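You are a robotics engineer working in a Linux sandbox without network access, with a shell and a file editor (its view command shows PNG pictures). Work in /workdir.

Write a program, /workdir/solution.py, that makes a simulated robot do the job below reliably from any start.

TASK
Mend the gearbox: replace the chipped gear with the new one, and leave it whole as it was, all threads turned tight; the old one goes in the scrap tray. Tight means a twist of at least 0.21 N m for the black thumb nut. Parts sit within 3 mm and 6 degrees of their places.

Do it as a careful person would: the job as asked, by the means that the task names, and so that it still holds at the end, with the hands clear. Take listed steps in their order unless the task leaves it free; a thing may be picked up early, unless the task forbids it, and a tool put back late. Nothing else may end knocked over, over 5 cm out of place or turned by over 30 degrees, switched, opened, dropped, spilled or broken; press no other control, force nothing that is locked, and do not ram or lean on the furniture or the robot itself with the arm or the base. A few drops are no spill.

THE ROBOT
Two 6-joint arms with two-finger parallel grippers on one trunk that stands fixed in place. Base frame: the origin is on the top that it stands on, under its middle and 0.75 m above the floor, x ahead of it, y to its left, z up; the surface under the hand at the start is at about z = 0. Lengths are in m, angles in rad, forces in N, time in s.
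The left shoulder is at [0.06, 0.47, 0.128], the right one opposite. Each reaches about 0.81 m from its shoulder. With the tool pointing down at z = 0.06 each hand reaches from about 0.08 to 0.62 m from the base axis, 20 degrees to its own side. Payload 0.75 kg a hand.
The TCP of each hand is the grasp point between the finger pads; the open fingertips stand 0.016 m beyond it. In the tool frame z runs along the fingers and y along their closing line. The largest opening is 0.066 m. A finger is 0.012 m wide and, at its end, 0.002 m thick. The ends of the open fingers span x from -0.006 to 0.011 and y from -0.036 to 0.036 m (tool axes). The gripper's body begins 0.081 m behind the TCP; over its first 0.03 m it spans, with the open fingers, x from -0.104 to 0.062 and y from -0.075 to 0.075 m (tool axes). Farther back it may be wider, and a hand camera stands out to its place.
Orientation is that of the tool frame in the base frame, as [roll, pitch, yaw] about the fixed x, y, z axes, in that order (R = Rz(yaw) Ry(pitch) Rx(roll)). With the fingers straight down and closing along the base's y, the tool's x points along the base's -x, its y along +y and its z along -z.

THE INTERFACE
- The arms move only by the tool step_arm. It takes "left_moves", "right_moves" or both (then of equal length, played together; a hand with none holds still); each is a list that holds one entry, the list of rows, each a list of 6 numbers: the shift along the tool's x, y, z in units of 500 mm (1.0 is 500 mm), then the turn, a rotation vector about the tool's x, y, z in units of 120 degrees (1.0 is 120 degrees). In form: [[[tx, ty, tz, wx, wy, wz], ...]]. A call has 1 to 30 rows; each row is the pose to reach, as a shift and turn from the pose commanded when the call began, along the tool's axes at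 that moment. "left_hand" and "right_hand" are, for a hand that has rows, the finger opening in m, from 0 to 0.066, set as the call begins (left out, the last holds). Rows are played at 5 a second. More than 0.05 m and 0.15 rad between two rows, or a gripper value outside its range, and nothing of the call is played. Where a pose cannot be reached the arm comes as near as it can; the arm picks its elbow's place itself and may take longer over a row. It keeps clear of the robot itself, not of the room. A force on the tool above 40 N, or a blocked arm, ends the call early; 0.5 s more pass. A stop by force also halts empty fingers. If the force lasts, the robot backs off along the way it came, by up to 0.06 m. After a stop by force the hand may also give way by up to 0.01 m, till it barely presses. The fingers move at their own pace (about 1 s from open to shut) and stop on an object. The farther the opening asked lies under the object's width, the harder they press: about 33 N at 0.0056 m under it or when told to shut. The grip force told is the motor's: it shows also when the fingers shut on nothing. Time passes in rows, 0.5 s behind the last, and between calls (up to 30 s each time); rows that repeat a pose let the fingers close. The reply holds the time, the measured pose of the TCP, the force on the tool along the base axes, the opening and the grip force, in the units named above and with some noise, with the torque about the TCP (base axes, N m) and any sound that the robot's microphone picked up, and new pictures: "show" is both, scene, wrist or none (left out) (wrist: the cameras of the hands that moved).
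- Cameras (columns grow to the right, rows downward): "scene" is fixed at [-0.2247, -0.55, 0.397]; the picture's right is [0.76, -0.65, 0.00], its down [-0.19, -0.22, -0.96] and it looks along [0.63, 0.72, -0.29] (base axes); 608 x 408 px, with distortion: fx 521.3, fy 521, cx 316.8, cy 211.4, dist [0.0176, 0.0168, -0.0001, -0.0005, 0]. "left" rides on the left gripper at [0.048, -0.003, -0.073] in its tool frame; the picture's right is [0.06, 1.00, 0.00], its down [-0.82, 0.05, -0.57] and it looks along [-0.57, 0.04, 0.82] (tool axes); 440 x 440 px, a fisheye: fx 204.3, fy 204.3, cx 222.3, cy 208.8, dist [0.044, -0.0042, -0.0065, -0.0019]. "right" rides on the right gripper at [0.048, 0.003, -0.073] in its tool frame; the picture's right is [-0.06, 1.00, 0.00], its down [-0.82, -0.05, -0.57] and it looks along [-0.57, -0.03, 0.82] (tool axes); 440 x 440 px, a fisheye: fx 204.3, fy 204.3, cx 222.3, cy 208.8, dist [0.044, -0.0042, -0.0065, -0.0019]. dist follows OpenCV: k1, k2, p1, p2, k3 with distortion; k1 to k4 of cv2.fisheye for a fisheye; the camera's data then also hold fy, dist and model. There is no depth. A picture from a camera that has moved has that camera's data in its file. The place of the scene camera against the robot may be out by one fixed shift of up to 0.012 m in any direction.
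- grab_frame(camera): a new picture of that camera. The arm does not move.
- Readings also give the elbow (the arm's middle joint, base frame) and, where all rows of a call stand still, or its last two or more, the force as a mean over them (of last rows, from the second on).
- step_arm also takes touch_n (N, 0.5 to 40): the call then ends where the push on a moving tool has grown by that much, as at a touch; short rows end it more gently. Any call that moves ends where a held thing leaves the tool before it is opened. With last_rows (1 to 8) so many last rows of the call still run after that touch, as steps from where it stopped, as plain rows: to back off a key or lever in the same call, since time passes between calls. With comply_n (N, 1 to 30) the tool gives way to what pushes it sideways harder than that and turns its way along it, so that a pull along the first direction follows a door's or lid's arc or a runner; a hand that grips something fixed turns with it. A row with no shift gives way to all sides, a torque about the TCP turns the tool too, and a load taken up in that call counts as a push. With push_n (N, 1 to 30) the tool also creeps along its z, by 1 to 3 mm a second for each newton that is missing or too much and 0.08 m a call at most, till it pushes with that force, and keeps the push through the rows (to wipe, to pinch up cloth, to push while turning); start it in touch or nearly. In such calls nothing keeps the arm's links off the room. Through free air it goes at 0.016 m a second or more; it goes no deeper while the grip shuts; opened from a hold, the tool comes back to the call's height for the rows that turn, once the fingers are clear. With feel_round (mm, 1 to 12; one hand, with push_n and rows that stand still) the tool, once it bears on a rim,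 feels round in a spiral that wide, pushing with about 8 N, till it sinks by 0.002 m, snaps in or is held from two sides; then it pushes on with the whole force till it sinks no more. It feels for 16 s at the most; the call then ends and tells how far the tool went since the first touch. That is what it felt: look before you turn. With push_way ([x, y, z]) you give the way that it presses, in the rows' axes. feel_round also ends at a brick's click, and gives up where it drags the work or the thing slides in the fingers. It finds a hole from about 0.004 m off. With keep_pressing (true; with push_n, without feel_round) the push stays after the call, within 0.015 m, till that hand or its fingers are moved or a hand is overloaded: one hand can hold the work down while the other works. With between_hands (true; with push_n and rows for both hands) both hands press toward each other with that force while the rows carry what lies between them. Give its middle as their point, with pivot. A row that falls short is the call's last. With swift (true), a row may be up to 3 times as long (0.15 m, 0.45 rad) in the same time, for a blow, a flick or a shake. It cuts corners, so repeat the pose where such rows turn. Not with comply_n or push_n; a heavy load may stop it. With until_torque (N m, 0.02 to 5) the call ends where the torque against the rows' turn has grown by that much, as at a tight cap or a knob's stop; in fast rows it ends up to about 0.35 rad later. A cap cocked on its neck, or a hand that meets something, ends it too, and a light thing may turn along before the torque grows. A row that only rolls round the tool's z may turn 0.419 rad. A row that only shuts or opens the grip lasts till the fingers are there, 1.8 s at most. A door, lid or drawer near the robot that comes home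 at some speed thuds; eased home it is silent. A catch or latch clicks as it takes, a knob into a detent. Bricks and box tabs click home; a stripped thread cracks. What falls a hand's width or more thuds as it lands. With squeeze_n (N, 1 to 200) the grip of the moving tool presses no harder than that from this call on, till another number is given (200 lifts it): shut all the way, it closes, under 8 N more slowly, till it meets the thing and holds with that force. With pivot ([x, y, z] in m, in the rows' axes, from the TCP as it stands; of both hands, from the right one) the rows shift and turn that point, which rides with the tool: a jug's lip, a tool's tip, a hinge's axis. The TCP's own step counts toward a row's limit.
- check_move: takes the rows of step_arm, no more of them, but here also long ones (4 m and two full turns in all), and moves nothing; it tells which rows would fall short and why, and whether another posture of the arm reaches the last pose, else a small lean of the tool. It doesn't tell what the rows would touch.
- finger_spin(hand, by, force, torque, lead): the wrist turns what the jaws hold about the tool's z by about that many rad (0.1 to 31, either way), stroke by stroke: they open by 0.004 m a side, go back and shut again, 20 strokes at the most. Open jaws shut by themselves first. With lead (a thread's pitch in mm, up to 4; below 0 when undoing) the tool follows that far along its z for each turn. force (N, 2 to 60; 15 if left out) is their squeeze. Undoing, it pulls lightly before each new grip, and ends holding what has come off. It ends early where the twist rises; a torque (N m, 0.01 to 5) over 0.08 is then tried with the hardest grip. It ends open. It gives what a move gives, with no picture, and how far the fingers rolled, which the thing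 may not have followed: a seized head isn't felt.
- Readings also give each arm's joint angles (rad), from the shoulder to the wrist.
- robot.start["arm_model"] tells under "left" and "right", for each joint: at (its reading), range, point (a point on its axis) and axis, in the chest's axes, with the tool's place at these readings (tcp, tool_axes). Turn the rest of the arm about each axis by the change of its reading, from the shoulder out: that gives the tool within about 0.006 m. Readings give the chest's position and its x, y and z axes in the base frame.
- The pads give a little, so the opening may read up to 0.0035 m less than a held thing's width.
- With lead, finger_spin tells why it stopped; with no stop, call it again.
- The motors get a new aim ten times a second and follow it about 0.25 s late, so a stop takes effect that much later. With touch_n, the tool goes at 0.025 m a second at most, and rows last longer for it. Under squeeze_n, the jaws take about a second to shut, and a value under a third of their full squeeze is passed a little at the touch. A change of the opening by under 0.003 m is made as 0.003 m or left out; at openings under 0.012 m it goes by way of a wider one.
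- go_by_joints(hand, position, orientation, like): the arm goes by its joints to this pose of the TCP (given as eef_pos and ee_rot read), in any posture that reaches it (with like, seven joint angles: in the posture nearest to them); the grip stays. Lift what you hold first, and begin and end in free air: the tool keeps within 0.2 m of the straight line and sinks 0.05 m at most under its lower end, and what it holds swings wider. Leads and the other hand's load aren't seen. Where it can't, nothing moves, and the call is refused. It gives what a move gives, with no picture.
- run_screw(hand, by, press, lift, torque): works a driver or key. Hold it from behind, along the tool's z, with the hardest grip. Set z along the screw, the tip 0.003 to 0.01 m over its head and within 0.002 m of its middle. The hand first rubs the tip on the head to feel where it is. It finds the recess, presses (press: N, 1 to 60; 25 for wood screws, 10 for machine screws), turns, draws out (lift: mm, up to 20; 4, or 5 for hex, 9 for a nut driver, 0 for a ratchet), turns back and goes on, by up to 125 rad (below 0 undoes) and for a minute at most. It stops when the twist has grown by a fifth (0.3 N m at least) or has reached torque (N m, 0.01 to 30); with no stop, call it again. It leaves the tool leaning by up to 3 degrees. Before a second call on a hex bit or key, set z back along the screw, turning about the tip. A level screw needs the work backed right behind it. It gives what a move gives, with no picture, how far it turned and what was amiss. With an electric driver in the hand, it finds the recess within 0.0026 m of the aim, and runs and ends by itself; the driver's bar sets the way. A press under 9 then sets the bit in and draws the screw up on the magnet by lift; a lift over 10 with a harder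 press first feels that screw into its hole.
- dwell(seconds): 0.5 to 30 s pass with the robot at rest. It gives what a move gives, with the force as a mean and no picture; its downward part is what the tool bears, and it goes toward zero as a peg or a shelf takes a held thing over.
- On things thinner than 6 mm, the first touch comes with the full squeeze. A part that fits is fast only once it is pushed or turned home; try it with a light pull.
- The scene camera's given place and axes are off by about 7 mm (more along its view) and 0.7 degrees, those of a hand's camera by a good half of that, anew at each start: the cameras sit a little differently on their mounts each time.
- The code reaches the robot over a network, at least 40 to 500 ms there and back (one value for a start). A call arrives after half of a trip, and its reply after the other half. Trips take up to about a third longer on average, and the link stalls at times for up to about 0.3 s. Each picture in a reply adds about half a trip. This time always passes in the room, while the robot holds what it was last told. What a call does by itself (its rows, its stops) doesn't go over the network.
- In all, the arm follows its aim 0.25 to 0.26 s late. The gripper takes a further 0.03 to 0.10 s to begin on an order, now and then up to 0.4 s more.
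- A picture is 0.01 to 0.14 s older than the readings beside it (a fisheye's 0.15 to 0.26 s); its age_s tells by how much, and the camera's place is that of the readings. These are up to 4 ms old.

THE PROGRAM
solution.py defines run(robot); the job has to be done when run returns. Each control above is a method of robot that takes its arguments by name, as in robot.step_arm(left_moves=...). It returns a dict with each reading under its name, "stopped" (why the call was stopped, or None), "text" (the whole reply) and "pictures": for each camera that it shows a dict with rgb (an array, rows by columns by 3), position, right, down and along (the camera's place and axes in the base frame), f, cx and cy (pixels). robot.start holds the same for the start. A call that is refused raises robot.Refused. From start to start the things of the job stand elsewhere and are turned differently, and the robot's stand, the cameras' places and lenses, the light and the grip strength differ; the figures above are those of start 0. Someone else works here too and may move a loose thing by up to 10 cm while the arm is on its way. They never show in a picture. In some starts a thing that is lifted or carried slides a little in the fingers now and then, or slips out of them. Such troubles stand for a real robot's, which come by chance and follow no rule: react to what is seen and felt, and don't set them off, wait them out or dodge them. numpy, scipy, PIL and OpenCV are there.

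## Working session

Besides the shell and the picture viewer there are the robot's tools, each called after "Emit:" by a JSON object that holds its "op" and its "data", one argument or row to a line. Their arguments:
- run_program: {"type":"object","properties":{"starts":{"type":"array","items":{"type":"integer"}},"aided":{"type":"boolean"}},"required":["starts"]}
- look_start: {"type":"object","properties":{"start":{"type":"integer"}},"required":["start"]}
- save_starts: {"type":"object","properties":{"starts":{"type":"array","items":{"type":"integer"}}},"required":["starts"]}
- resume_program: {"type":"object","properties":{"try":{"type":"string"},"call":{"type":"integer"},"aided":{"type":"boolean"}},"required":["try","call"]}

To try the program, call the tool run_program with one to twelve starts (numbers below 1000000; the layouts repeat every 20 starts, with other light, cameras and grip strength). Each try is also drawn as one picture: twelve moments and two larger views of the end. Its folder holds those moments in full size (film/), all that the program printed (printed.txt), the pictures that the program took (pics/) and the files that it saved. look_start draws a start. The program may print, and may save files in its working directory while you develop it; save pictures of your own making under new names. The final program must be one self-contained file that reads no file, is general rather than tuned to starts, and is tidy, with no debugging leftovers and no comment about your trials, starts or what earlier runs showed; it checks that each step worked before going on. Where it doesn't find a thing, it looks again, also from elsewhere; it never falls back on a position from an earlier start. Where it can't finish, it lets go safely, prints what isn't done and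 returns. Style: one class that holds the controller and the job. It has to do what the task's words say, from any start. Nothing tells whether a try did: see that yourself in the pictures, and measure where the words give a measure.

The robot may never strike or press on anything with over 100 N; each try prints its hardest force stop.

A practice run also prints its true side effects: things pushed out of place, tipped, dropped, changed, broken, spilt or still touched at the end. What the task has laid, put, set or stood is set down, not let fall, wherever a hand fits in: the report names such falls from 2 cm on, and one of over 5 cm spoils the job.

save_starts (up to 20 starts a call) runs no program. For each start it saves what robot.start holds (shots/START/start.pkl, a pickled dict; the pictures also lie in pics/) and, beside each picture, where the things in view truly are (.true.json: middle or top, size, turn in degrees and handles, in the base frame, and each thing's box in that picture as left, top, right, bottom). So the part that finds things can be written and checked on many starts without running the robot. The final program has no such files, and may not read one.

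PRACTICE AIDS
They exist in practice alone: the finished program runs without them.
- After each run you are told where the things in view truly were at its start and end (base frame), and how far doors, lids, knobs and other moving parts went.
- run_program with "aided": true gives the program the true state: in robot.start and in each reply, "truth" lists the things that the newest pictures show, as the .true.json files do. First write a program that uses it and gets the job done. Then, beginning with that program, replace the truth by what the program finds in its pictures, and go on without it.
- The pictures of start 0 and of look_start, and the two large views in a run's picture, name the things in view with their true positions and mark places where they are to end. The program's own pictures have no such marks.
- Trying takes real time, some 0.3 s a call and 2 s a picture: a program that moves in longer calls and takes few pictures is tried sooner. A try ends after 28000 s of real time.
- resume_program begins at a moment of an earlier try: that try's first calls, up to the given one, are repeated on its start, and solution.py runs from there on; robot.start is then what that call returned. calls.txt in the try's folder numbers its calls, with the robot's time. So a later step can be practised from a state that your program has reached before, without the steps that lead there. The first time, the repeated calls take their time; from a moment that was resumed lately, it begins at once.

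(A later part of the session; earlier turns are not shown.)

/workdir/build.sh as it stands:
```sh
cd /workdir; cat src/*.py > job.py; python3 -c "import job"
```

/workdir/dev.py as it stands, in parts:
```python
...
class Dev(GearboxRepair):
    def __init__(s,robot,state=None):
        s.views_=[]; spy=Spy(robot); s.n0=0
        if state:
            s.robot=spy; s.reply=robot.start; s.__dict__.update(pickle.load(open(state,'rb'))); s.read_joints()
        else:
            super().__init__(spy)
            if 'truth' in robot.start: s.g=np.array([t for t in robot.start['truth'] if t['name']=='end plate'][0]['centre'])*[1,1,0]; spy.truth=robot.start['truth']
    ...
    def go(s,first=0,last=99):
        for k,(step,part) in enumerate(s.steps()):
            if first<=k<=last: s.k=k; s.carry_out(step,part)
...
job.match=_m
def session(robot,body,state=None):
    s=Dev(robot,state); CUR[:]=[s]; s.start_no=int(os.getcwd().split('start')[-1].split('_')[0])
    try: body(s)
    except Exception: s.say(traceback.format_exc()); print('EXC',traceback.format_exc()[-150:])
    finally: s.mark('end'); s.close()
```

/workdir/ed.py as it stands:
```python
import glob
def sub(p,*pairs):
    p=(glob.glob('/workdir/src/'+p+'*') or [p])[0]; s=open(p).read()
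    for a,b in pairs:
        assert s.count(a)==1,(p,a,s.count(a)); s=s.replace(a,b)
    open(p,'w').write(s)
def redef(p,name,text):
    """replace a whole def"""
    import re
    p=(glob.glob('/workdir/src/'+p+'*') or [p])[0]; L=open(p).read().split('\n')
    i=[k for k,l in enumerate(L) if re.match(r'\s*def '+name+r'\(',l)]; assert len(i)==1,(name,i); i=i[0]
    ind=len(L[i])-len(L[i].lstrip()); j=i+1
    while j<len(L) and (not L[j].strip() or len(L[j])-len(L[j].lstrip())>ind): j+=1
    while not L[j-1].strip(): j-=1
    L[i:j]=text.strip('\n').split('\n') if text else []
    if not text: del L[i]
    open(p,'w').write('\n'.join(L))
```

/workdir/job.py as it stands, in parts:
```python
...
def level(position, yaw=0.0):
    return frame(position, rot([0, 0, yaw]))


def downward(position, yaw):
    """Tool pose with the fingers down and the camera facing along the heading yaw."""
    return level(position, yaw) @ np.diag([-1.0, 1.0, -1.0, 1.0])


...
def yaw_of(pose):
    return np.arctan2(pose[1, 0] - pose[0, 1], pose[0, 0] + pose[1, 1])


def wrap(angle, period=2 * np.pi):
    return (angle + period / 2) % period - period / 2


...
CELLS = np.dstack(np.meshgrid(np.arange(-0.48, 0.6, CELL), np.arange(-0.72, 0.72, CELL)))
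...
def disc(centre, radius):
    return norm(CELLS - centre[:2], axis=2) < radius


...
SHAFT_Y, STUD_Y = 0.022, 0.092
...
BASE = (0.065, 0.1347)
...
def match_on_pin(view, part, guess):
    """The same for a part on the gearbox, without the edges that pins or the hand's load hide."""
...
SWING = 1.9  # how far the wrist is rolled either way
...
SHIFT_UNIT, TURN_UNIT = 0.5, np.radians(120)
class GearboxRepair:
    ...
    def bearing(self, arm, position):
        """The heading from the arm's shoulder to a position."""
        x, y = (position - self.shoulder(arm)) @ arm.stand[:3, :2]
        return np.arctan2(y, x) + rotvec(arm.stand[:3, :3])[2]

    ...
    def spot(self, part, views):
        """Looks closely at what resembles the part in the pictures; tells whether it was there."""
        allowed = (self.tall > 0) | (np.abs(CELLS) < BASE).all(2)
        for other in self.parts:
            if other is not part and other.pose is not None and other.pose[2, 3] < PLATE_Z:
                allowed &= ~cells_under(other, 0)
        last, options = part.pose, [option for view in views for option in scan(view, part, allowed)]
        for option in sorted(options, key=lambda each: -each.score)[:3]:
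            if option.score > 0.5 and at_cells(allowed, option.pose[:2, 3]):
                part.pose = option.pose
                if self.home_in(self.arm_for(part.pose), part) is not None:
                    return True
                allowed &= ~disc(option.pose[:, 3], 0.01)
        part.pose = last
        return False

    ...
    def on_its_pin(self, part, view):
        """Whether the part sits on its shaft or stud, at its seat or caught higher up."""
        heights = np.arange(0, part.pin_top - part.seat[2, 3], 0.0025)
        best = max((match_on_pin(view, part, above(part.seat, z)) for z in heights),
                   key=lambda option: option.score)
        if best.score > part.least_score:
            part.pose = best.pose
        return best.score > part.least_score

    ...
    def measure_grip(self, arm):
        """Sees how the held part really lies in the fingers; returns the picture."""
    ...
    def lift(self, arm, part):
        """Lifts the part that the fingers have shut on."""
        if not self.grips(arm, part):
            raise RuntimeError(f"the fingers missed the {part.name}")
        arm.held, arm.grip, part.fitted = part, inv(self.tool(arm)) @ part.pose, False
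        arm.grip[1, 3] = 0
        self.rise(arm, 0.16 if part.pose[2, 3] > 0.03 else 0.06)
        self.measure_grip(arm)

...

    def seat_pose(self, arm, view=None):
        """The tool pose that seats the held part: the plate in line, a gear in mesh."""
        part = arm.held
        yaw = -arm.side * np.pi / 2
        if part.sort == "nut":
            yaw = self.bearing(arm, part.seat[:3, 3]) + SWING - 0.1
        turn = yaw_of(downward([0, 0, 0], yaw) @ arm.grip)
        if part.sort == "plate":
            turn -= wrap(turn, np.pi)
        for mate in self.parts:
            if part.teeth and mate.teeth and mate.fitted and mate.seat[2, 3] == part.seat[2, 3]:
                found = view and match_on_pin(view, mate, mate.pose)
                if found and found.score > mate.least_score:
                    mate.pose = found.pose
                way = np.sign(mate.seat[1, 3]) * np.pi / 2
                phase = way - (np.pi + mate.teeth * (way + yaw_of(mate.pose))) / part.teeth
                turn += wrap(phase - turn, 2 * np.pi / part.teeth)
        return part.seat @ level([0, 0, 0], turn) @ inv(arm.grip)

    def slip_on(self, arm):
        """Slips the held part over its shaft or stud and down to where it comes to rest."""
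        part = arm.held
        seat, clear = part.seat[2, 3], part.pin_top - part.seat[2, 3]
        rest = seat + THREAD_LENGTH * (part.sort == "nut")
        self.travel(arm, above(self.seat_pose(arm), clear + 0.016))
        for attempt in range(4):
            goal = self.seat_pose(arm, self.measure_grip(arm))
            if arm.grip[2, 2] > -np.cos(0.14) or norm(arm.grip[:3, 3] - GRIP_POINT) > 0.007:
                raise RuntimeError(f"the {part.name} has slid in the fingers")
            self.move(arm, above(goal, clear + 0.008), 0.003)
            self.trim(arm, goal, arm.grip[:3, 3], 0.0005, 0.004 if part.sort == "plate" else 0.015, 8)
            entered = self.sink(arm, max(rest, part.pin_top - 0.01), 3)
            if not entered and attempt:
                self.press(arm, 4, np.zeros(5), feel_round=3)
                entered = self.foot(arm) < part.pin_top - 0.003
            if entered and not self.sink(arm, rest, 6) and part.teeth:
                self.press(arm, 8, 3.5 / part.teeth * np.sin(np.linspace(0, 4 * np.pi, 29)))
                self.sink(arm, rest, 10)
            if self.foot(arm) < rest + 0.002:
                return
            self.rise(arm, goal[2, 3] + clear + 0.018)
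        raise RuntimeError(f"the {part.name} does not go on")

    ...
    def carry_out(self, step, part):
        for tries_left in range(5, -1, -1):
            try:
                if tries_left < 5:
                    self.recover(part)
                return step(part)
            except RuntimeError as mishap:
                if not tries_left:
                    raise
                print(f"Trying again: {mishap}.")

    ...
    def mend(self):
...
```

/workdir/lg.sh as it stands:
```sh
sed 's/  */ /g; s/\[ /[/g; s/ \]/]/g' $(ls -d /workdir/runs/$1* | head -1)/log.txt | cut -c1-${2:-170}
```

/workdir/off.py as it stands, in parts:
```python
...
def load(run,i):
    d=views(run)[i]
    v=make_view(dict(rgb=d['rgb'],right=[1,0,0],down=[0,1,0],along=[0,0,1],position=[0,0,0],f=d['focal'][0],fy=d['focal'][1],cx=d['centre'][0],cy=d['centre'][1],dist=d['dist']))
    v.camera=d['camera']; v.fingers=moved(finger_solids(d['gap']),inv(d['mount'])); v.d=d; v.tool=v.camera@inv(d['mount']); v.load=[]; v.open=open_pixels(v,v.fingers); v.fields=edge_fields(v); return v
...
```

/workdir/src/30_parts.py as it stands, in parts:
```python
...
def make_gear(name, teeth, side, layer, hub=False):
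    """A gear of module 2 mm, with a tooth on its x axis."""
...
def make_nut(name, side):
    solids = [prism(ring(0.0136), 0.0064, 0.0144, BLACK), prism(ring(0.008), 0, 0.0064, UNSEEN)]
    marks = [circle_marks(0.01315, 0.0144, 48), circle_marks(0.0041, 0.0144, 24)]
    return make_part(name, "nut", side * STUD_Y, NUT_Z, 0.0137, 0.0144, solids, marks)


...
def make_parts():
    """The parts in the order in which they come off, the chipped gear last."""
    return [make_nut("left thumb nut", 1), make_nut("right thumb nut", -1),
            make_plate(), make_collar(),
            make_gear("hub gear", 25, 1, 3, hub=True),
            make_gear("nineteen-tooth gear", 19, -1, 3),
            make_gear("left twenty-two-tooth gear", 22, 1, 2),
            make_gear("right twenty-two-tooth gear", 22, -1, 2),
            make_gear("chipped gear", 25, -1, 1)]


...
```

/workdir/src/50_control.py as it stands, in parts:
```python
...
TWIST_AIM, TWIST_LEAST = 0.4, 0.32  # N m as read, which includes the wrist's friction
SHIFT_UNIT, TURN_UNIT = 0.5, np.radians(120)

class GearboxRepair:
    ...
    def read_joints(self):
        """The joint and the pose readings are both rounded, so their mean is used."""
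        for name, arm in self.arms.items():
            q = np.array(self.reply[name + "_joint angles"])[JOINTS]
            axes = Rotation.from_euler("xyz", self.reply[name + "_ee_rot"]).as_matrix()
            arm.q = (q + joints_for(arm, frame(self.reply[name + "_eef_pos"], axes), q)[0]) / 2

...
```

```bash
cd /workdir; python3 - <<'E'
from ed import *
sub('30',('''    return [make_nut("left thumb nut", 1),''','''    chipped = make_gear("chipped gear", 25, -1, 1)
    chipped.least_score = 0.26
    return [make_nut("left thumb nut", 1),'''),('''            make_gear("right twenty-two-tooth gear", 22, -1, 2),
            make_gear("chipped gear", 25, -1, 1)]''','''            make_gear("right twenty-two-tooth gear", 22, -1, 2), chipped]'''))
sub('65',("""                   key=lambda option: option.score)
        if best.score > part.least_score:""","""                   key=lambda option: option.score - 50 * norm((option.pose - part.seat)[:2, 3]))
        if best.score > part.least_score:"""),
("""        allowed = (self.tall > 0) | (np.abs(CELLS) < BASE).all(2)
""","""        allowed = (self.tall > 0) | (np.abs(CELLS) < BASE).all(2)
        allowed &= ~disc([0, SHAFT_Y], 0.022) & ~disc([0, -SHAFT_Y], 0.03)
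"""))
sub('80',("range(5, -1, -1)","range(RETRIES, -1, -1)"),("tries_left < 5","tries_left < RETRIES"))
sub('50',("SHIFT_UNIT, TURN_UNIT =","RETRIES = 5\nSHIFT_UNIT, TURN_UNIT ="))
sub('dev.py',("s.__dict__.update(pickle.load(open(state,'rb'))); s.read_joints()","""s.__dict__.update(pickle.load(open(state,'rb'))); s.read_joints()
            for p,f in zip(s.parts,make_parts()+[make_gear('new gear',25,-1,1),make_gear('fixed gear',19,1,1)]): vars(p).update({k:v for k,v in vars(f).items() if k not in('pose','fitted')})"""),
("def session(robot,body,state=None):\n","def session(robot,body,state=None):\n    if isinstance(state,dict): n=int(os.getcwd().split('start')[-1].split('_')[0]); state='/workdir/runs/%s_start%d/state_%d.pkl'%(state[n][0],n,state[n][1])\n"))
E
./build.sh
cat > solution.py <<'E'
import sys; sys.path.insert(0,'/workdir')
from dev import *
job.RETRIES=1
def run(robot): session(robot,lambda s:s.go(8),{0:('013',323),7:('013',351),3:('013',329),15:('013',340)})
E
```

```text
(no output)
```

Emit:
{"op": "resume_program", "data": {
  "try": "013_start0",
  "call": 323,
  "aided": true
}}

```text
start 0: the program ran to its end; ended at 1594 s after 363 calls; force stops 0; side effects: none; picture: runs/014_start0/film.png
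truly, at the start (base frame, m): twenty-eight-tooth gear middle [0.34, 0.098, 0.043], turned 96.0 degrees; sixteen-tooth gear middle [0.34, 0.142, 0.043], turned -90.0 degrees; new gear middle [0.405, 0.36, 0.011], turned 18.0 degrees; nineteen-tooth gear middle [0.34, 0.142, 0.056], turned -90.0 degrees; twenty-two-tooth gear middle [0.34, 0.098, 0.069], turned 98.0 degrees; twenty-two-tooth gear middle [0.34, 0.142, 0.069], turned -90.0 degrees; nineteen-tooth gear middle [0.34, 0.098, 0.082], turned 99.0 degrees; hub gear middle [0.34, 0.142, 0.088], turned -90.0 degrees; bronze collar middle [0.34, 0.098, 0.095], turned -90.0 degrees; end plate middle [0.34, 0.12, 0.106], turned -90.0 degrees; black thumb nut middle [0.34, 0.212, 0.118], turned -90.0 degrees; black thumb nut middle [0.34, 0.028, 0.118], turned -90.0 degrees; chipped gear middle [0.34, 0.098, 0.056], turned 97.0 degrees; scrap tray top [0.326, -0.2, 0.004], turned -76.0 degrees; scrap tray middle [0.326, -0.2, 0.016], turned -76.0 degrees; packing card middle [0.389, 0.421, 0.003], turned -50.0 degrees
truly, at the end (base frame, m): twenty-eight-tooth gear middle [0.34, 0.098, 0.043], turned 96.0 degrees; sixteen-tooth gear middle [0.34, 0.142, 0.043], turned -90.0 degrees; new gear middle [0.34, 0.098, 0.056], turned -18.0 degrees; nineteen-tooth gear middle [0.34, 0.142, 0.056], turned -90.0 degrees; twenty-two-tooth gear middle [0.34, 0.098, 0.069], turned 106.0 degrees; twenty-two-tooth gear middle [0.34, 0.142, 0.069], turned -98.0 degrees; nineteen-tooth gear middle [0.34, 0.098, 0.082], turned 94.0 degrees; hub gear middle [0.34, 0.142, 0.088], turned -100.0 degrees; bronze collar middle [0.34, 0.098, 0.095], turned -96.0 degrees; end plate middle [0.34, 0.12, 0.106], turned -90.0 degrees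; black thumb nut middle [0.34, 0.212, 0.118], turned -26.0 degrees; black thumb nut middle [0.34, 0.028, 0.118], turned -21.0 degrees; chipped gear middle [0.328, -0.2, 0.011], turned 24.0 degrees; scrap tray top [0.326, -0.2, 0.004], turned -76.0 degrees; packing card middle [0.388, 0.421, 0.003], turned -50.0 degrees; leaflet middle [0.64, 0.099, 0.133], turned -88.0 degrees
```

```bash
cd /workdir; ./lg.sh 014_start0 175 | grep -v -E "sight|stroke"
```

```text
323 750 === MARK scrap chipped gear
326 759 match 0 chipped gear 0.37 at [-0.2 -22.2 48.2] d [-0.2 -0.2 -1.1] tilt [-0.1 -0.3] yaw 10.5 err [-0.2 -0.2 -1.4] tilt 0 yaw 98.0
329 765 lower_onto tip [0.3 -25.1 51.1] lean [0.1 0.3] yaw -86.5 gap 66.1 0.1 F [0.9, -3.0, 4.4] [0.18, 0.22, 0.0]
333 773 match 1 chipped gear 0.57 at [-0.9 -21.2 137.5] d [-0.6 0. 0.6] tilt [0.2 -1.] yaw 25.6 grip [2.6 -0.6 17.3] err [-0.8 -0.3 -1.1] tilt 1 yaw 98.0
336 782 match 2 chipped gear 0.58 at [-182.7 -120.6 48.1] d [0.1 0.3 0.4] tilt [-1.3 -0.3] yaw 22.3 grip [2.9 -0.5 16.9] err [-0.9 0.4 -0.5] tilt 1 yaw 94.0
338 789 sink=1.00 tip [-181.4 -123.6 1.2] lean [0.4 -0.1] yaw -90.2 gap 51.3 32.9 F [0.3, -1.9, 3.4] [-0.04, -0.04, 0.0]
343 796 match 3 chipped gear 0.50 at [-181.7 -121.1 -1.3] d [0.2 -0.4 -1.3] tilt [-0. -0.1] yaw 22.2 err [-0.7 -0.1 -1.9] tilt 0 yaw 94.0
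350 817 match 5 chipped gear 0.47 at [-181.4 -120.1 -1.4] d [0.3 1. -0.1] tilt [0. -0.] yaw 22.1 err [-0.4 0.9 -2.] tilt 0 yaw 94.0
355 826 lower_onto tip [-181.9 -116.7 2.1] lean [0. 0.2] yaw 90.7 gap 66.1 0.0 F [0.0, -0.4, 2.6] [0.33, -0.06, 0.02]
359 832 match 6 chipped gear 0.60 at [-184.7 -123.9 38.8] d [-1.8 -2.3 1.2] tilt [1.1 1.1] yaw 28.9 grip [5.3 1.8 17.5] err [-0.6 0.2 -0.8] tilt 0 yaw 101.0
363 843 match 7 chipped gear 0.70 at [-15.7 -317.7 48.1] d [0.1 0.2 0.6] tilt [0.3 -0.9] yaw -47.9 grip [5.1 1.9 16.9] err [-0.6 1.2 -0.5] tilt 0 yaw 24.0
365 850 sink=1.00 tip [-7.3 -320.6 4.7] lean [-0.1 -0.] yaw 14.3 gap 47.6 32.2 F [2.0, 3.4, 10.7] [-0.23, 0.21, -0.05]
370 857 match 8 chipped gear 0.50 at [-13.3 -319.6 2.9] d [-0.5 0.4 -1.1] tilt [0. 0.] yaw -47.4 err [-1.3 0.4 -1.7] tilt 0 yaw 24.0
370 857 === MARK put_on new gear
374 870 match 9 new gear 0.63 at [65. 240.2 3.9] d [-0.1 0.1 -0.] tilt [5.2 -7.3] yaw 3.0 err [0.6 -0.7 -0.8] tilt 12 yaw 18.0
377 876 lower_onto tip [66.1 237.7 6.9] lean [-5. 7.1] yaw -58.1 gap 66.1 0.0 F [1.9, 0.3, 4.1] [0.09, 0.25, 0.0]
381 882 match 10 new gear 0.60 at [64. 241.6 39.4] d [-0.2 0.3 0.2] tilt [6.8 -9.2] yaw 3.2 grip [2.4 -0. 18.4] err [-0.3 -0.4 -1.3] tilt 12 yaw 18.0
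384 891 match 11 new gear 0.73 at [-0.4 -21.4 129.5] d [-0.1 0. 0.2] tilt [-0.2 -0.6] yaw -29.1 grip [2.4 -0.1 18.2] err [-0.5 -0.5 -0.1] tilt 1 yaw -15.0
384 891 match 11 fixed gear 0.48 at [-0.1 21.8 48.8] d [-0.1 -0.2 -0.5] tilt [0.1 -0.1] yaw 4.5 
386 898 sink=1.00 tip [-0.3 -24.9 99.3] lean [0.3 -2.1] yaw -93.6 gap 52.8 33.4 F [2.0, -3.0, 3.7] [0.19, 0.19, -0.01]
387 904 sink=1.00 tip [-0.1 -25.1 50.8] lean [0.4 -2.2] yaw -93.6 gap 52.8 32.9 F [0.4, -0.8, 10.5] [0.14, 0.11, 0.05]
392 911 match 12 new gear 0.63 at [0.2 -22. 49.7] d [0.2 -0. 0.4] tilt [-0.1 0.3] yaw -32.3 err [0.2 0. 0.1] tilt 0 yaw -18.0
392 911 === MARK put_on right twenty-two-tooth gear
395 920 match 13 right twenty 0.68 at [-254.6 31.1 -0.1] d [0.2 0.4 -0.] tilt [0. 0.] yaw 68.2 err [-1.6 1.1 -0.7] tilt 0 yaw 150.0
398 926 lower_onto tip [-252.9 28.7 3.3] lean [-0. -0.1] yaw -46.0 gap 65.8 0.1 F [0.7, -1.5, 5.1] [0.25, 0.0, -0.01]
402 933 match 14 right twenty 0.67 at [-254.7 30.7 41.6] d [0. -0.1 -0.5] tilt [0.4 -0.1] yaw 68.4 grip [2.2 -0. 18.5] err [-0.6 0.7 -1.] tilt 0 yaw 150.0
405 942 match 15 right twenty 0.68 at [0. -21.3 124.4] d [0.1 -0.4 -0.1] tilt [0.9 0.2] yaw 24.2 grip [1.9 0. 18.5] err [0.1 -0.3 -0.2] tilt 1 yaw 106.0
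408 949 sink=1.00 tip [-0.3 -23.9 104.6] lean [0.1 0.6] yaw -90.1 gap 46.4 32.7 F [2.2, -2.2, 4.3] [0.16, 0.16, -0.05]
409 954 sink=1.00 tip [-0.3 -24.5 64.5] lean [0.4 0.4] yaw -90.2 gap 46.4 32.6 F [2.6, -1.6, 13.7] [0.29, 0.29, -0.04]
414 961 match 16 right twenty 0.61 at [-0.1 -22. 62.6] d [-0.1 0. 0.2] tilt [0.1 0.] yaw 23.9 err [-0.1 0. -0.] tilt 0 yaw 106.0
414 961 === MARK put_on left twenty-two-tooth gear
417 970 match 17 left twenty- 0.75 at [-63.8 247.5 -0.2] d [-0.3 -0.1 -0.2] tilt [-0. -0.] yaw 24.3 err [-0.8 -0.5 -0.8] tilt 0 yaw -90.0
420 977 lower_onto tip [-62.9 244.8 3.5] lean [0.2 0.1] yaw -90.5 gap 66.1 0.0 F [2.1, -1.6, 5.7] [0.11, 0.2, -0.03]
424 983 match 18 left twenty- 0.75 at [-63.6 247.9 40.5] d [-0.1 -0.2 -0.2] tilt [-0.2 0.3] yaw 24.5 grip [2.3 -0.1 19.5] err [-0.6 -1.1 -1.1] tilt 0 yaw -90.0
427 992 match 19 left twenty- 0.58 at [-0.3 21.2 124.4] d [-0.1 -0.3 -0.4] tilt [0.6 -0.6] yaw 16.9 grip [2. -0.1 19.9] err [-0.2 -0.8 -0.2] tilt 1 yaw -98.0
430 1000 sink=1.00 tip [-0.4 19.4 104.5] lean [1. -0.2] yaw -98.0 gap 46.4 32.6 F [3.8, -4.5, 1.2] [0.18, 0.21, 0.0]
431 1006 sink=1.00 tip [-0.4 19.1 67.2] lean [1.5 -0.6] yaw -98.0 gap 46.4 32.4 F [-0.3, 1.2, 4.5] [0.23, 0.25, -0.03]
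436 1013 match 20 left twenty- 0.64 at [-0.1 21.8 62.4] d [-0.1 -0.2 0.] tilt [0.1 -0.1] yaw 16.7 err [-0.1 -0.2 -0.2] tilt 0 yaw -98.0
436 1013 === MARK put_on nineteen-tooth gear
440 1024 match 21 nineteen-too 0.75 at [-234.1 -41.4 -0.] d [0.3 -0.1 0.2] tilt [0. 0.] yaw 109.5 err [-1.1 0.6 -0.6] tilt 0 yaw -175.0
443 1031 lower_onto tip [-232.1 -40.8 2.5] lean [-0.1 0.1] yaw 0.8 gap 58.0 0.1 F [0.1, -2.5, 3.3] [0.24, 0.06, -0.02]
447 1037 match 22 nineteen-too 0.73 at [-233.3 -39.8 40.3] d [0.6 -0.2 -0.3] tilt [-0.2 -0.1] yaw 109.4 grip [1. -0.2 18.2] err [-0.4 0.2 -1.3] tilt 0 yaw -175.0
451 1048 match 23 nineteen-too 0.67 at [-0.4 -22.7 127.1] d [-0. -0.2 -0.2] tilt [0.2 0.3] yaw 18.7 grip [0.9 -0.2 18.4] err [-0.3 -0.7 -0.5] tilt 0 yaw 95.0
458 1060 sink=1.00 tip [-0.2 -23.5 106.2] lean [0.9 0.5] yaw -90.3 gap 40.6 32.8 F [3.5, -4.1, 4.7] [0.14, 0.18, -0.01]
459 1065 sink=1.00 tip [-0.1 -23.6 77.4] lean [1. 0.5] yaw -90.4 gap 40.6 32.9 F [3.8, -4.9, 13.3] [0.21, 0.24, -0.06]
464 1072 match 24 nineteen-too 0.68 at [-0.3 -21.7 75.9] d [-0.3 0.3 0.4] tilt [0.2 0.1] yaw 18.2 err [-0.3 0.3 0.3] tilt 0 yaw 94.0
464 1072 === MARK put_on hub gear
467 1081 match 25 hub gear 0.65 at [-206.4 120.2 -0.1] d [0.2 0.1 0.2] tilt [-0. -0.] yaw 88.2 err [-1.4 0.2 -0.6] tilt 0 yaw -56.0
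470 1087 lower_onto tip [-205. 117.2 3.2] lean [0.1 0.2] yaw -52.4 gap 66.1 0.1 F [-0.6, -2.5, 4.9] [0.29, 0.05, -0.07]
474 1094 match 26 hub gear 0.54 at [-206.3 121.7 42.4] d [0.1 0.1 -0.4] tilt [-0.3 -0.4] yaw 88.2 grip [3.2 0.1 18.7] err [-1.3 0.6 -1.1] tilt 0 yaw -56.0
477 1103 match 27 hub gear 0.52 at [0.6 21.4 123.6] d [0. -0.1 0.] tilt [1.1 -0.3] yaw 44.0 grip [3.2 0.1 18.7] err [-0.1 -0.7 0.1] tilt 1 yaw -100.0
482 1113 sink=1.00 tip [-0.6 18.3 103.3] lean [1.3 -1.1] yaw -97.0 gap 52.8 32.9 F [2.4, -1.7, 3.1] [0.21, 0.2, 0.01]
484 1119 sink=1.00 tip [-0.7 18.2 78.5] lean [1.7 -1.5] yaw -97.1 gap 52.8 32.7 F [0.8, 0.3, 15.3] [0.46, 0.37, 0.02]
489 1126 match 28 hub gear 0.61 at [0.1 22. 75.6] d [0.1 0. 0.1] tilt [0.1 -0.1] yaw 43.5 err [0.1 0. 0.1] tilt 0 yaw -100.0
489 1126 === MARK put_on bronze collar
493 1138 match 29 bronze colla 0.83 at [-5.7 200.3 0.4] d [0.7 -0.3 0.3] tilt [-0.1 -0.] yaw 90.0 err [-0.7 -0.7 0.4] tilt 0 yaw 0.0
496 1144 lower_onto tip [-3.5 200. 3.5] lean [-0. -0.1] yaw 5.0 gap 41.8 0.0 F [2.1, -0.7, 4.8] [0.05, 0.23, 0.05]
500 1149 match 30 bronze colla 0.81 at [-6. 200.4 42.4] d [-0.7 -0.1 0.7] tilt [-0.7 -0.2] yaw 90.2 grip [2.6 -0.1 18.] err [-1.1 -0.7 0.4] tilt 0 yaw 0.0
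504 1160 match 31 bronze colla 0.79 at [0.9 -20.1 127.5] d [-0. 0.2 0.2] tilt [0.2 0.5] yaw -4.5 grip [2.8 -0.1 17.8] err [-0.1 0.9 1.5] tilt 1 yaw -95.0
510 1172 sink=1.00 tip [0.2 -24.6 101.3] lean [0.5 1.5] yaw -90.0 gap 24.6 32.8 F [-0.6, 1.4, 7.0] [0.29, 0.22, 0.02]
511 1174 sink=1.00 tip [0.3 -24.6 91.9] lean [0.6 1.5] yaw -90.0 gap 24.6 33.6 F [2.0, -1.1, 17.3] [0.29, 0.27, -0.03]
516 1182 match 32 bronze colla 0.76 at [0.1 -20.7 89.8] d [0.1 1.3 1.2] tilt [0.1 0.2] yaw -4.7 err [0.1 1.4 0.8] tilt 0 yaw -96.0
516 1182 === MARK put_on end plate
519 1190 match 33 end plate 0.88 at [-133.9 95.7 -0.4] d [-0. -0.4 0.5] tilt [0. 0.1] yaw -30.3 err [-0.9 -0.3 -0.4] tilt 0 yaw -120.0
522 1196 lower_onto tip [-135.2 93.5 2.7] lean [-0.1 -0.3] yaw -120.0 gap 62.6 0.0 F [1.7, -2.4, 4.3] [0.18, 0.2, 0.05]
526 1203 match 34 end plate 0.76 at [-133.5 96.9 41.3] d [0.5 0.7 0.3] tilt [0.1 -0.1] yaw -30.1 grip [2.9 0.1 18.5] err [-0.5 0.9 -0.7] tilt 0 yaw -120.0
529 1211 match 35 end plate 0.67 at [-0.2 0.2 137.2] d [-0.1 0.1 0.2] tilt [0.4 -0.2] yaw 0.4 grip [3. -0.1 18.2] err [-0.1 0.2 0.2] tilt 1 yaw -90.0
543 1235 sink=0.00 tip [0.9 -3.4 118.5] lean [0.7 -0.] yaw -89.5 gap 45.5 33.0 F [1.9, -1.3, 6.1] [0.01, 0.2, -0.1]
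547 1240 match 36 end plate 0.62 at [0.7 -0.9 142.4] d [0.1 0. 0.6] tilt [-0.4 2.1] yaw 0.3 grip [3. 0. 17.6] err [-0.4 0.2 0.4] tilt 4 yaw -90.0
551 1250 sink=0.00 tip [2. -6.6 124.5] lean [1.1 0.9] yaw -90.0 gap 45.5 32.7 F [1.8, -3.3, 15.2] [0.41, 0.32, 0.08]
 !! 229 step_arm stopped in row 5 (left hand): it sank and bears again, or is held from two sides; the commanded pose is now the measured one the left tool went since the firs
553 1264 sink=1.00 tip [0.4 -3.1 103.6] lean [0.8 0.7] yaw -90.1 gap 45.5 32.5 F [4.1, -5.1, 9.4] [0.52, 0.23, 0.02]
558 1271 match 37 end plate 0.81 at [0.6 -0.3 100.2] d [0.6 -0.3 -0.8] tilt [0. 0.6] yaw -0.2 err [0.6 -0.3 -0.8] tilt 0 yaw -90.0
558 1271 === MARK put_on right thumb nut
561 1278 match 38 right thumb 0.87 at [-129. -48.8 -0.3] d [-0.6 -0.2 0.] tilt [0. 0.] yaw -140.3 err [-1. -0.8 -1.1] tilt 0 yaw -151.0
566 1287 lower_onto tip [-129.9 -51.4 0.8] lean [-0. 0.2] yaw -89.7 gap 43.2 0.9 F [0.2, -1.0, 9.1] [0.24, 0.41, -0.01]
570 1293 match 39 right thumb 0.57 at [-127.2 -47.7 41.3] d [0.3 0.2 0.6] tilt [0.1 0.7] yaw -139.9 grip [3.1 0.3 16.4] err [-0.2 0.4 -0.5] tilt 0 yaw -151.0
574 1305 match 40 right thumb 0.55 at [0.5 -93.7 138.7] d [-0.3 -0.6 0.3] tilt [-0.4 0.2] yaw -4.5 grip [3.8 0.1 16.1] err [-0.5 -0.7 -0.1] tilt 1 yaw -16.0
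577 1312 sink=1.00 tip [2.6 -89.7 118.9] lean [-1. -1.2] yaw 45.1 gap 27.0 32.4 F [9.8, -16.1, 7.3] [0.38, 0.28, 0.05]
578 1314 sink=1.00 tip [2.5 -89.7 118.7] lean [-0.8 -1.6] yaw 45.1 gap 27.0 33.0 F [9.3, -15.2, 11.4] [0.34, 0.3, 0.02]
 !! 284 step_arm stopped in row 3 (left hand): the torque grew by the amount asked; the commanded pose is now the measured one 
620 1424 tighten=1.00 tip [-1.8 -92.8 114.4] lean [-1.3 0.1] yaw 20.6 gap 26.1 33.4 F [-4.7, 6.4, -0.4] [-0.1, -0.18, 0.46]
625 1432 match 41 right thumb 0.65 at [-0.7 -92.2 112.5] d [-0.7 -0.2 1.5] tilt [-0.2 0.1] yaw 0.0 err [-0.7 -0.2 1.7] tilt 0 yaw -21.0
625 1432 === MARK put_on left thumb nut
629 1445 match 42 left thumb n 0.84 at [-118.1 -0.3 -0.3] d [-0.4 -0.6 0.2] tilt [-0. -0.] yaw 145.8 err [-1.1 -0.3 -1.1] tilt 0 yaw 134.0
632 1452 lower_onto tip [-120.8 -2.3 3.5] lean [-0. -0.1] yaw -155.1 gap 42.9 0.1 F [0.4, -3.2, 4.7] [0.23, 0.1, 0.03]
636 1457 match 43 left thumb n 0.58 at [-117.6 1.6 39.7] d [0.2 0. 0.6] tilt [0.6 -0.2] yaw 145.7 grip [3.2 0.1 18.4] err [-0.5 0.6 -0.1] tilt 1 yaw 133.0
640 1472 match 44 left thumb n 0.53 at [-0. 92.5 136.7] d [-0. 0.4 -0.2] tilt [0.3 0.2] yaw 1.4 grip [2.8 0.3 18.6] err [-0. -0.5 -1.1] tilt 1 yaw -11.0
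643 1479 sink=1.00 tip [1.5 94.5 120.7] lean [-0.5 -0.1] yaw 60.1 gap 26.4 33.6 F [3.7, -3.0, 8.5] [0.27, 0.27, 0.0]
644 1481 sink=1.00 tip [1.5 94.5 120.7] lean [-0.5 -0.1] yaw 60.1 gap 26.4 32.5 F [2.5, -3.6, 7.5] [0.15, 0.08, 0.03]
 !! 350 step_arm stopped in row 4 (left hand): the torque grew by the amount asked; the commanded pose is now the measured one 
681 1585 tighten=1.00 tip [-0. 91.5 115.3] lean [-0.5 -0.5] yaw 45.1 gap 26.1 33.4 F [0.8, -2.5, 2.7] [0.11, 0.05, 0.43]
686 1593 match 45 left thumb n 0.63 at [-0.6 91.4 111.8] d [-0.6 -0.6 0.8] tilt [-0.1 -0.] yaw -0.0 err [-0.6 -0.6 1.] tilt 0 yaw -26.0
686 1593 === MARK end
```

View /workdir/runs/014_start0/film.png

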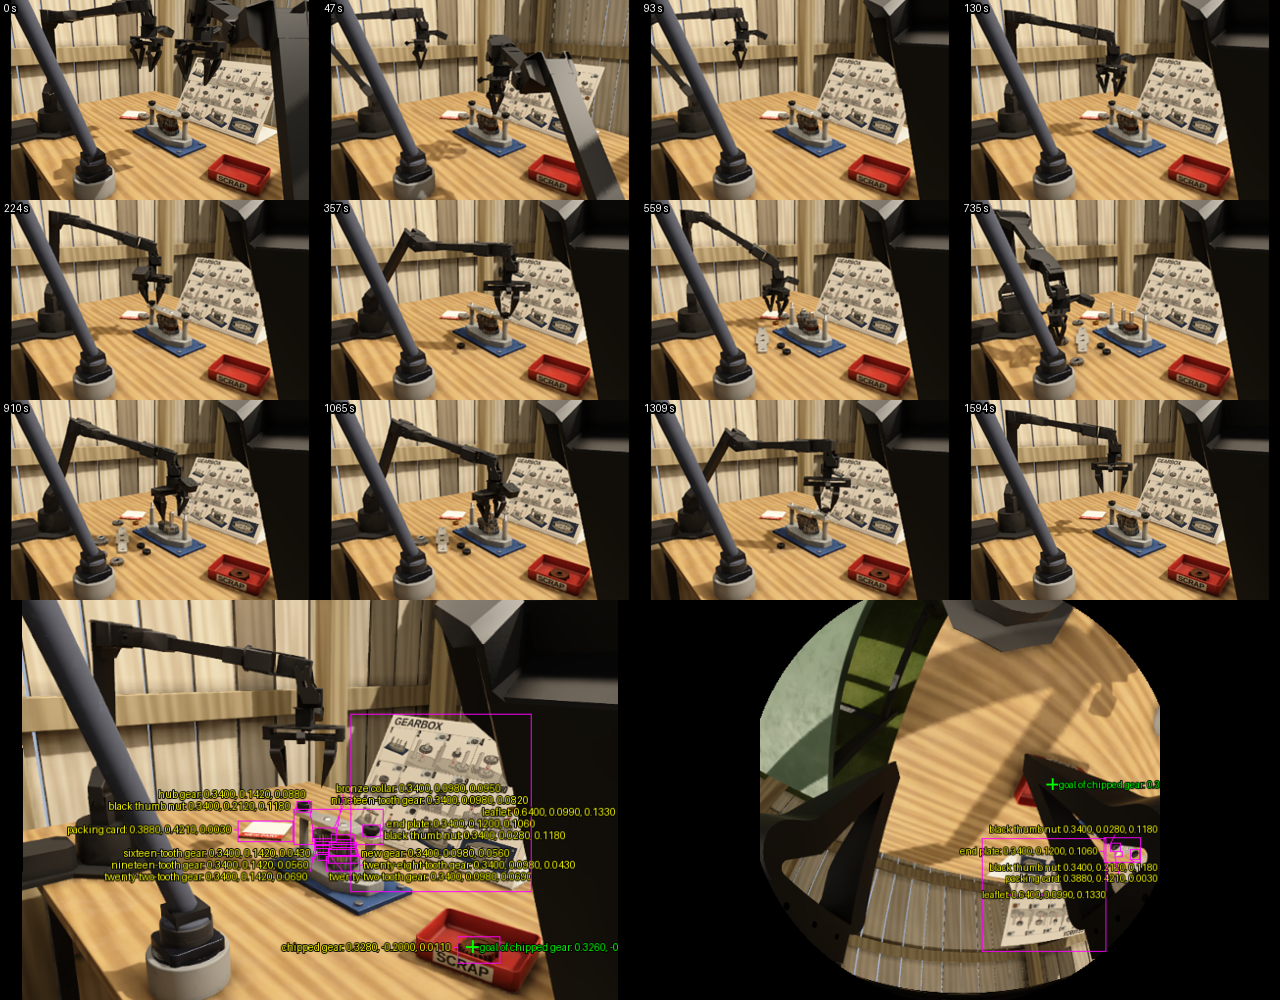

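```bash
cd /workdir; python3 calls.py 014_start0 530 553; python3 calls.py 014_start0 604 622 | cut -c1-150; ./lg.sh 014_start0 100 | grep -E "stroke" | cut -d' ' -f1-10
```

```text
530 3 [-1.2 -1.4 6.8 -6.2 -1.9 16.4] -> [-0.8 -0.2 128.4] dq F [4.4, -3.9, 2.6] 0.04 45.5
531 1 [0.1 0.7 -0. -3.4 0.3 -8.1] -> [-0.7 -0. 127.3] dq [0 1 3 -2 -3 1] F [0.4, -0.2, 1.2] -0.02 45.5
532 1 [-0.3 0.7 -0. -3.7 -1.3 -2.3] -> [-0.9 0.2 126.9] dq [0 0 1 0 0 0] F [-1.5, 2.1, -0.8] 0.02 45.5
533 1 [-0.2 0.7 -0. -3.7 -1.1 -2.7] -> [-0.8 0.1 126.8] dq [0 0 0 0 -1 0] F [-7.2, 8.1, -4.2] 0.0 45.5
534 1 [-0.2 0.7 -0. -3.5 -0.8 -2.3] -> [ 0.9 -1.1 126.9] dq [0 0 -1 -2 -8 4] F [1.7, -2.1, 2.1] -0.02 45.5
535 1 [1.5 -1.2 -0. 5.9 7.7 7.2] -> [ 0.6 -0.4 126.5] dq [0 0 1 -1 2 0] F [-0.8, 0.8, -0.1] 0.05 45.5
536 1 [0.2 -0.5 -0. 2.4 0.9 0.9] -> [ 0.2 0.2 126.4] dq [0 0 0 -1 3 -7] F [-1.2, 0.8, -0.3] 0.06 45.5
537 1 [-0.1 -0.2 -0. 0.8 -0.6 -10.6] -> [-0.3 0.8 125.9] dq [0 2 -1 0 4 6] F [-1.5, 2.0, -2.0] -0.01 45.5
538 1 [-1.4 0.9 -0. -4.4 -7.2 -0.1] -> [ 0.1 0.3 125.8] dq [0 -1 1 0 -4 7] F [-1.1, 0.8, 0.7] 0.0 45.5
539 10 [0. 0. 0. -0. -0. 0.] {'push_n': 3} -> [ 0.5 -0. 121.7] dq [ 0 0 13 -1 -19 0] F [-3.8, 5.3, -1.9] 0.03 45.5
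540 8 [0. 0. 0. -0. -0. 0.] {'push_n': 3} -> [ 1. -0.5 119. ] dq [ 0 1 8 -1 -13 -1] F [0.4, -0.7, 6.0] -0.02 45.5
541 7 [0. 0. 0. 0. -0. 0.] {'push_n': 3} -> [ 1. -0.4 117.4] dq [0 2 3 0 -3 0] F [1.3, -1.2, 6.9] -0.07 45.5
542 6 [0. 0. 0. -0. -0. 0.] {'push_n': 3} -> [ 0.9 -0.2 116.7] dq [0 0 2 0 -2 0] F [1.2, -0.7, 6.3] -0.07 45.5
543 5 [0. 0. 0. -0. -0. 0.] {'push_n': 3} -> [ 0.9 -0.5 116.1] dq [0 0 2 0 -3 0] F [1.9, -1.3, 6.1] -0.1 45.5
544 5 [-1. 0.2 -41.3 -21.3 -28.7 8. ] -> [ 0.7 0. 132.3] dq [-1 0 -55 0 70 -4] F [0.9, -0.6, -6.8] 0.04 45.5
545 2 [-0.2 0. -8.5 -9. -12. -9.2] -> [ 0.5 -0.7 140.7] dq [ 0 -14 -7 3 6 4] F [-0.7, 0.7, -9.0] -0.05 45.5
548 4 [0. -0.9 26.2 26. 63. 7. ] -> [-0.3 0.2 134.3] dq [ 7 19 -6 -15 12 8] F [-9.1, 11.8, -8.0] 0.04 45.5
549 1 [-1. 0.7 -0. -3.7 -5. 9.6] -> [ 0.3 0.3 134.5] dq [0 0 -1 -3 0 -3] F [-5.4, 7.8, -4.2] 0.03 45.5
550 15 [0. 0. 0. -0. -0. 0.] {'push_n': 3} -> [ 2.1 -3.8 122.4] dq [ 3 10 27 -2 -52 0] F [4.4, -6.4, 13.4] 0.06 45.5
551 8 [0. 0. 0. -0. -0. 0.] {'push_n': 3} -> [ 2. -3.6 122.3] dq [0 0 1 0 0 0] F [1.8, -3.3, 15.2] 0.08 45.5
552 5 [0. 0. 0. -0. -0. 0.] {'push_n': 4, 'feel_round': 3} -> [ 0.3 0.3 101.1] dq [-5 3 67 6 -68 -8] F [3.0, -4.8, 5.6] -0.01 45.5
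553 5 [0. 0. 0. -0. -0. 0.] {'push_n': 6} -> [ 0.3 -0.1 101.4] dq [0 -2 2 1 -4 0] F [4.1, -5.1, 9.4] 0.02 45.5
604 12 [ 0. 0. 0. 0. 0. -3800.] {'left_hand': 0.038400000000000004} -> [-2.2 -94.6 112.4] dq F [0.8, -2.1, 0.5] 0.0 38.6
605 12 [ 0. 0. 0. 0. 0. 3799.3] {'squeeze_n': 20, 'until_torque': 0.12, 'left_hand': 0.0} -> [ 3. -91.8 112.1] dq [ 0 0 1 0 0 -3775] F [1.6, -3.5, 0.9
606 11 [ 0. 0. 0. 0. 0. -3793.] {'left_hand': 0.038400000000000004} -> [-2.5 -94.7 112.2] dq [ 0 0 1 2 -2 3766] F [2.5, -4.3, 0.5] -0.04 38.0
607 12 [ 0. 0. 0. 0. 0. 3799.3] {'squeeze_n': 20, 'until_torque': 0.12, 'left_hand': 0.0} -> [-1.4 -93.3 112.3] dq [-3 1 -2 0 3 -80] F [1.7, -1.2, 3.4
608 2 [ 0. 0. 0. 0. 0. -107.9] {'left_hand': 0.038400000000000004} -> [-1.2 -93.6 111.9] dq [ 0 0 2 0 -1 115] F [-4.9, 8.3, -3.0] 0.0 38.6
609 1 [0. 0. -2.6 0. 0. 0. ] -> [-1.4 -93.3 113.8] dq [0 0 -7 0 8 2] F [-9.0, 12.9, -5.3] -0.01 38.6
610 1 [1.1 0.4 -0. -2. 5.6 7.7] -> [-1.4 -93.4 114.5] dq [0 0 -2 0 1 1] F [-8.3, 13.1, -5.4] -0.05 38.6
611 1 [1. 0.3 -0. -1.7 4.8 2.5] -> [-2.6 -94.9 114.7] dq [0 0 0 8 -3 -3] F [2.9, -4.8, 2.2] 0.0 38.6
612 1 [0. 0. 0. 0. 0. 0.] {'squeeze_n': 200, 'left_hand': 0.0} -> [-2.6 -95. 113.8] dq [0 0 3 0 -4 0] F [7.9, -11.1, 8.3] -0.04 26.4
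613 3 [0. 0. 0. 0. 0. 70.] -> [-3.3 -94.9 113.5] dq [ 1 0 1 0 0 -64] F [4.2, -6.4, 3.3] 0.03 26.4
614 3 [0. 0. 0. 0. 0. 70.] -> [-3.4 -95. 113.5] dq [ 0 0 1 0 -2 -74] F [5.3, -9.2, 3.3] 0.06 26.4
615 3 [0. 0. 0. 0. 0. 70.] -> [-3.5 -94.7 113.5] dq [ 0 0 0 0 0 -68] F [-2.1, 5.0, 0.5] 0.06 26.4
616 3 [0. 0. 0. 0. 0. 70.] -> [-3.8 -94.4 113.5] dq [ 0 0 0 0 1 -63] F [-4.8, 8.5, -0.1] 0.14 26.4
617 3 [0. 0. 0. 0. 0. 70.] -> [-4.1 -94.3 113.5] dq [ 0 0 0 1 0 -66] F [-3.9, 5.6, -0.2] 0.26 26.1
618 3 [0. 0. 0. 0. 0. 70.] -> [-4.3 -94.1 113.9] dq [ 0 0 -2 1 2 -65] F [-5.7, 8.5, -0.7] 0.29 26.1
619 3 [0. 0. 0. 0. 0. 70.] -> [-4.4 -93.9 113.9] dq [ 0 0 0 0 0 -64] F [-6.0, 9.7, -0.1] 0.36 26.1
620 3 [0. 0. 0. 0. 0. 70.] -> [-4.9 -93.7 113.9] dq [ 0 1 -1 2 3 -68] F [-4.7, 6.4, -0.4] 0.46 26.1
621 4 [0. 0. -3. 0. 0. 0.] {'left_hand': 0.0404} -> [-5.3 -92.7 114.4] dq [ 0 0 -2 0 6 -24] F [-6.3, 10.3, -4.5] 0.02 40.3
622 9 [-0.5 -1.7 -35.8 -3.1 0.9 -6.3] -> [-4. -93.9 156.9] dq [ -2 5 -151 1 131 -2] F [-11.8, 18.2, -7.8] 0.0 40.3
587 1335 stroke=3.79 tip [-0. -92.3 112.] lean [-0.2 -0.]
591 1345 stroke=3.78 tip [-0.2 -92.3 114.1] lean [-0.5 0.1]
593 1354 stroke=3.77 tip [0.1 -92.2 115.1] lean [-0.5 0.2]
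595 1361 stroke=3.78 tip [-0.3 -92.3 113.6] lean [-0.7 0.2]
597 1370 stroke=3.77 tip [-0.1 -92.4 113.6] lean [-0.5 0.3]
599 1377 stroke=3.78 tip [-0.1 -92.2 113.2] lean [-0.6 0.4]
601 1385 stroke=3.78 tip [-0.1 -92. 112.8] lean [-0.6 0.5]
603 1392 stroke=3.78 tip [0.3 -92.1 112.4] lean [-0.6 0.4]
605 1400 stroke=3.78 tip [-0.1 -92.2 112.7] lean [-0.7 0.4]
607 1405 stroke=0.08 tip [1.1 -91.3 112.8] lean [-0.7 0.4]
651 1500 stroke=3.79 tip [0.4 91.7 113.6] lean [0. -0.9]
653 1508 stroke=3.78 tip [0.2 91.9 112.6] lean [-0. -0.8]
658 1518 stroke=3.79 tip [-0.8 91.1 114.3] lean [-0.3 -0.5]
661 1528 stroke=3.78 tip [-0.7 91.3 114.9] lean [-0.4 -0.5]
663 1536 stroke=3.78 tip [-0.6 91.3 114.4] lean [-0.2 -0.4]
665 1543 stroke=3.77 tip [0.1 91.7 114.9] lean [-0.2 -0.3]
667 1552 stroke=3.77 tip [-0.5 91.6 114.8] lean [-0.4 -0.4]
669 1560 stroke=3.76 tip [-1.1 91.1 114.7] lean [-0.4 -0.4]
671 1567 stroke=3.76 tip [-0.8 91.5 114.3] lean [-0.5 -0.5]
673 1573 stroke=0.16 tip [-0.7 91.2 114.8] lean [-0.3 -0.3]
```

```bash
cd /workdir; python3 - <<'E'
from ed import *
redef('70','seat_pose','''
    def seat_pose(self, arm):
        """The tool pose that puts the held part in its seat, turned as it was."""
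        part = arm.held
        yaw = -arm.side * np.pi / 2
        if part.sort == "nut":
            yaw = self.bearing(arm, part.seat[:3, 3]) + SWING - 0.1
        turn = yaw_of(inv(part.seat) @ downward([0, 0, 0], yaw) @ arm.grip)
        if part.teeth or part.sort == "plate":
            turn -= wrap(turn, 2 * np.pi / (part.teeth or 2))
        return part.seat @ level([0, 0, 0], turn) @ inv(arm.grip)

    def mesh(self, gear, view):
        """Turns a gear's seat so that its teeth fit between those of its mate, if that is on."""
        for mate in self.parts:
            if gear.teeth and mate.teeth and mate.fitted and mate.seat[2, 3] == gear.seat[2, 3]:
                found = match_on_pin(view, mate, mate.pose)
                if found.score > mate.least_score:
                    mate.pose = found.pose
                way = np.sign(mate.seat[1, 3]) * np.pi / 2
                phase = way - (np.pi + mate.teeth * (way + yaw_of(mate.pose))) / gear.teeth
                gear.seat = level(gear.seat[:3, 3], phase)
''')
sub('70',("""            goal = self.seat_pose(arm, self.measure_grip(arm))
""","""            self.mesh(part, self.measure_grip(arm))
            goal = self.seat_pose(arm)
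"""),("goal[2, 3] + clear + 0.018","goal[2, 3] + clear + 0.024"),
("""        arm.held, arm.grip, part.fitted =""","""        if part.fitted:
            part.seat = level(part.seat[:3, 3], yaw_of(part.pose) * bool(part.teeth))
        arm.held, arm.grip, part.fitted ="""))
sub('70',("""        if part.fitted:
            part.seat = level(part.seat[:3, 3], yaw_of(part.pose) * bool(part.teeth))
""","""        if part.fitted and part.teeth:
            part.seat = level(part.seat[:3, 3], yaw_of(part.pose))
"""))
E
./build.sh
cat > solution.py <<'E'
import sys; sys.path.insert(0,'/workdir')
from dev import *
job.RETRIES=2
def run(robot): session(robot,lambda s:s.mend())
E
cat > ev.sh <<'E'
for d in $(ls -d /workdir/runs/$1*); do echo "== $(basename $d) $(tail -1 $d/log.txt | cut -c1-12) sinkfail $(grep -c 'sink=0' $d/log.txt) tight $(grep tighten= $d/log.txt | sed 's/.*tighten=\([01]\).*, \(.*\)]/\1:\2/' | tr '\n' ' ')"; sed 's/  */ /g; s/\[ /[/g' $d/log.txt | grep -E "XXX|!!|Error|File" | grep -v "torque grew" | sed 's/; the commanded.*//; s/(the readings.*//' | cut -c1-${2:-130}; done
E
chmod +x ev.sh; cp job.py job_v1.py
```

```text
(no output)
```

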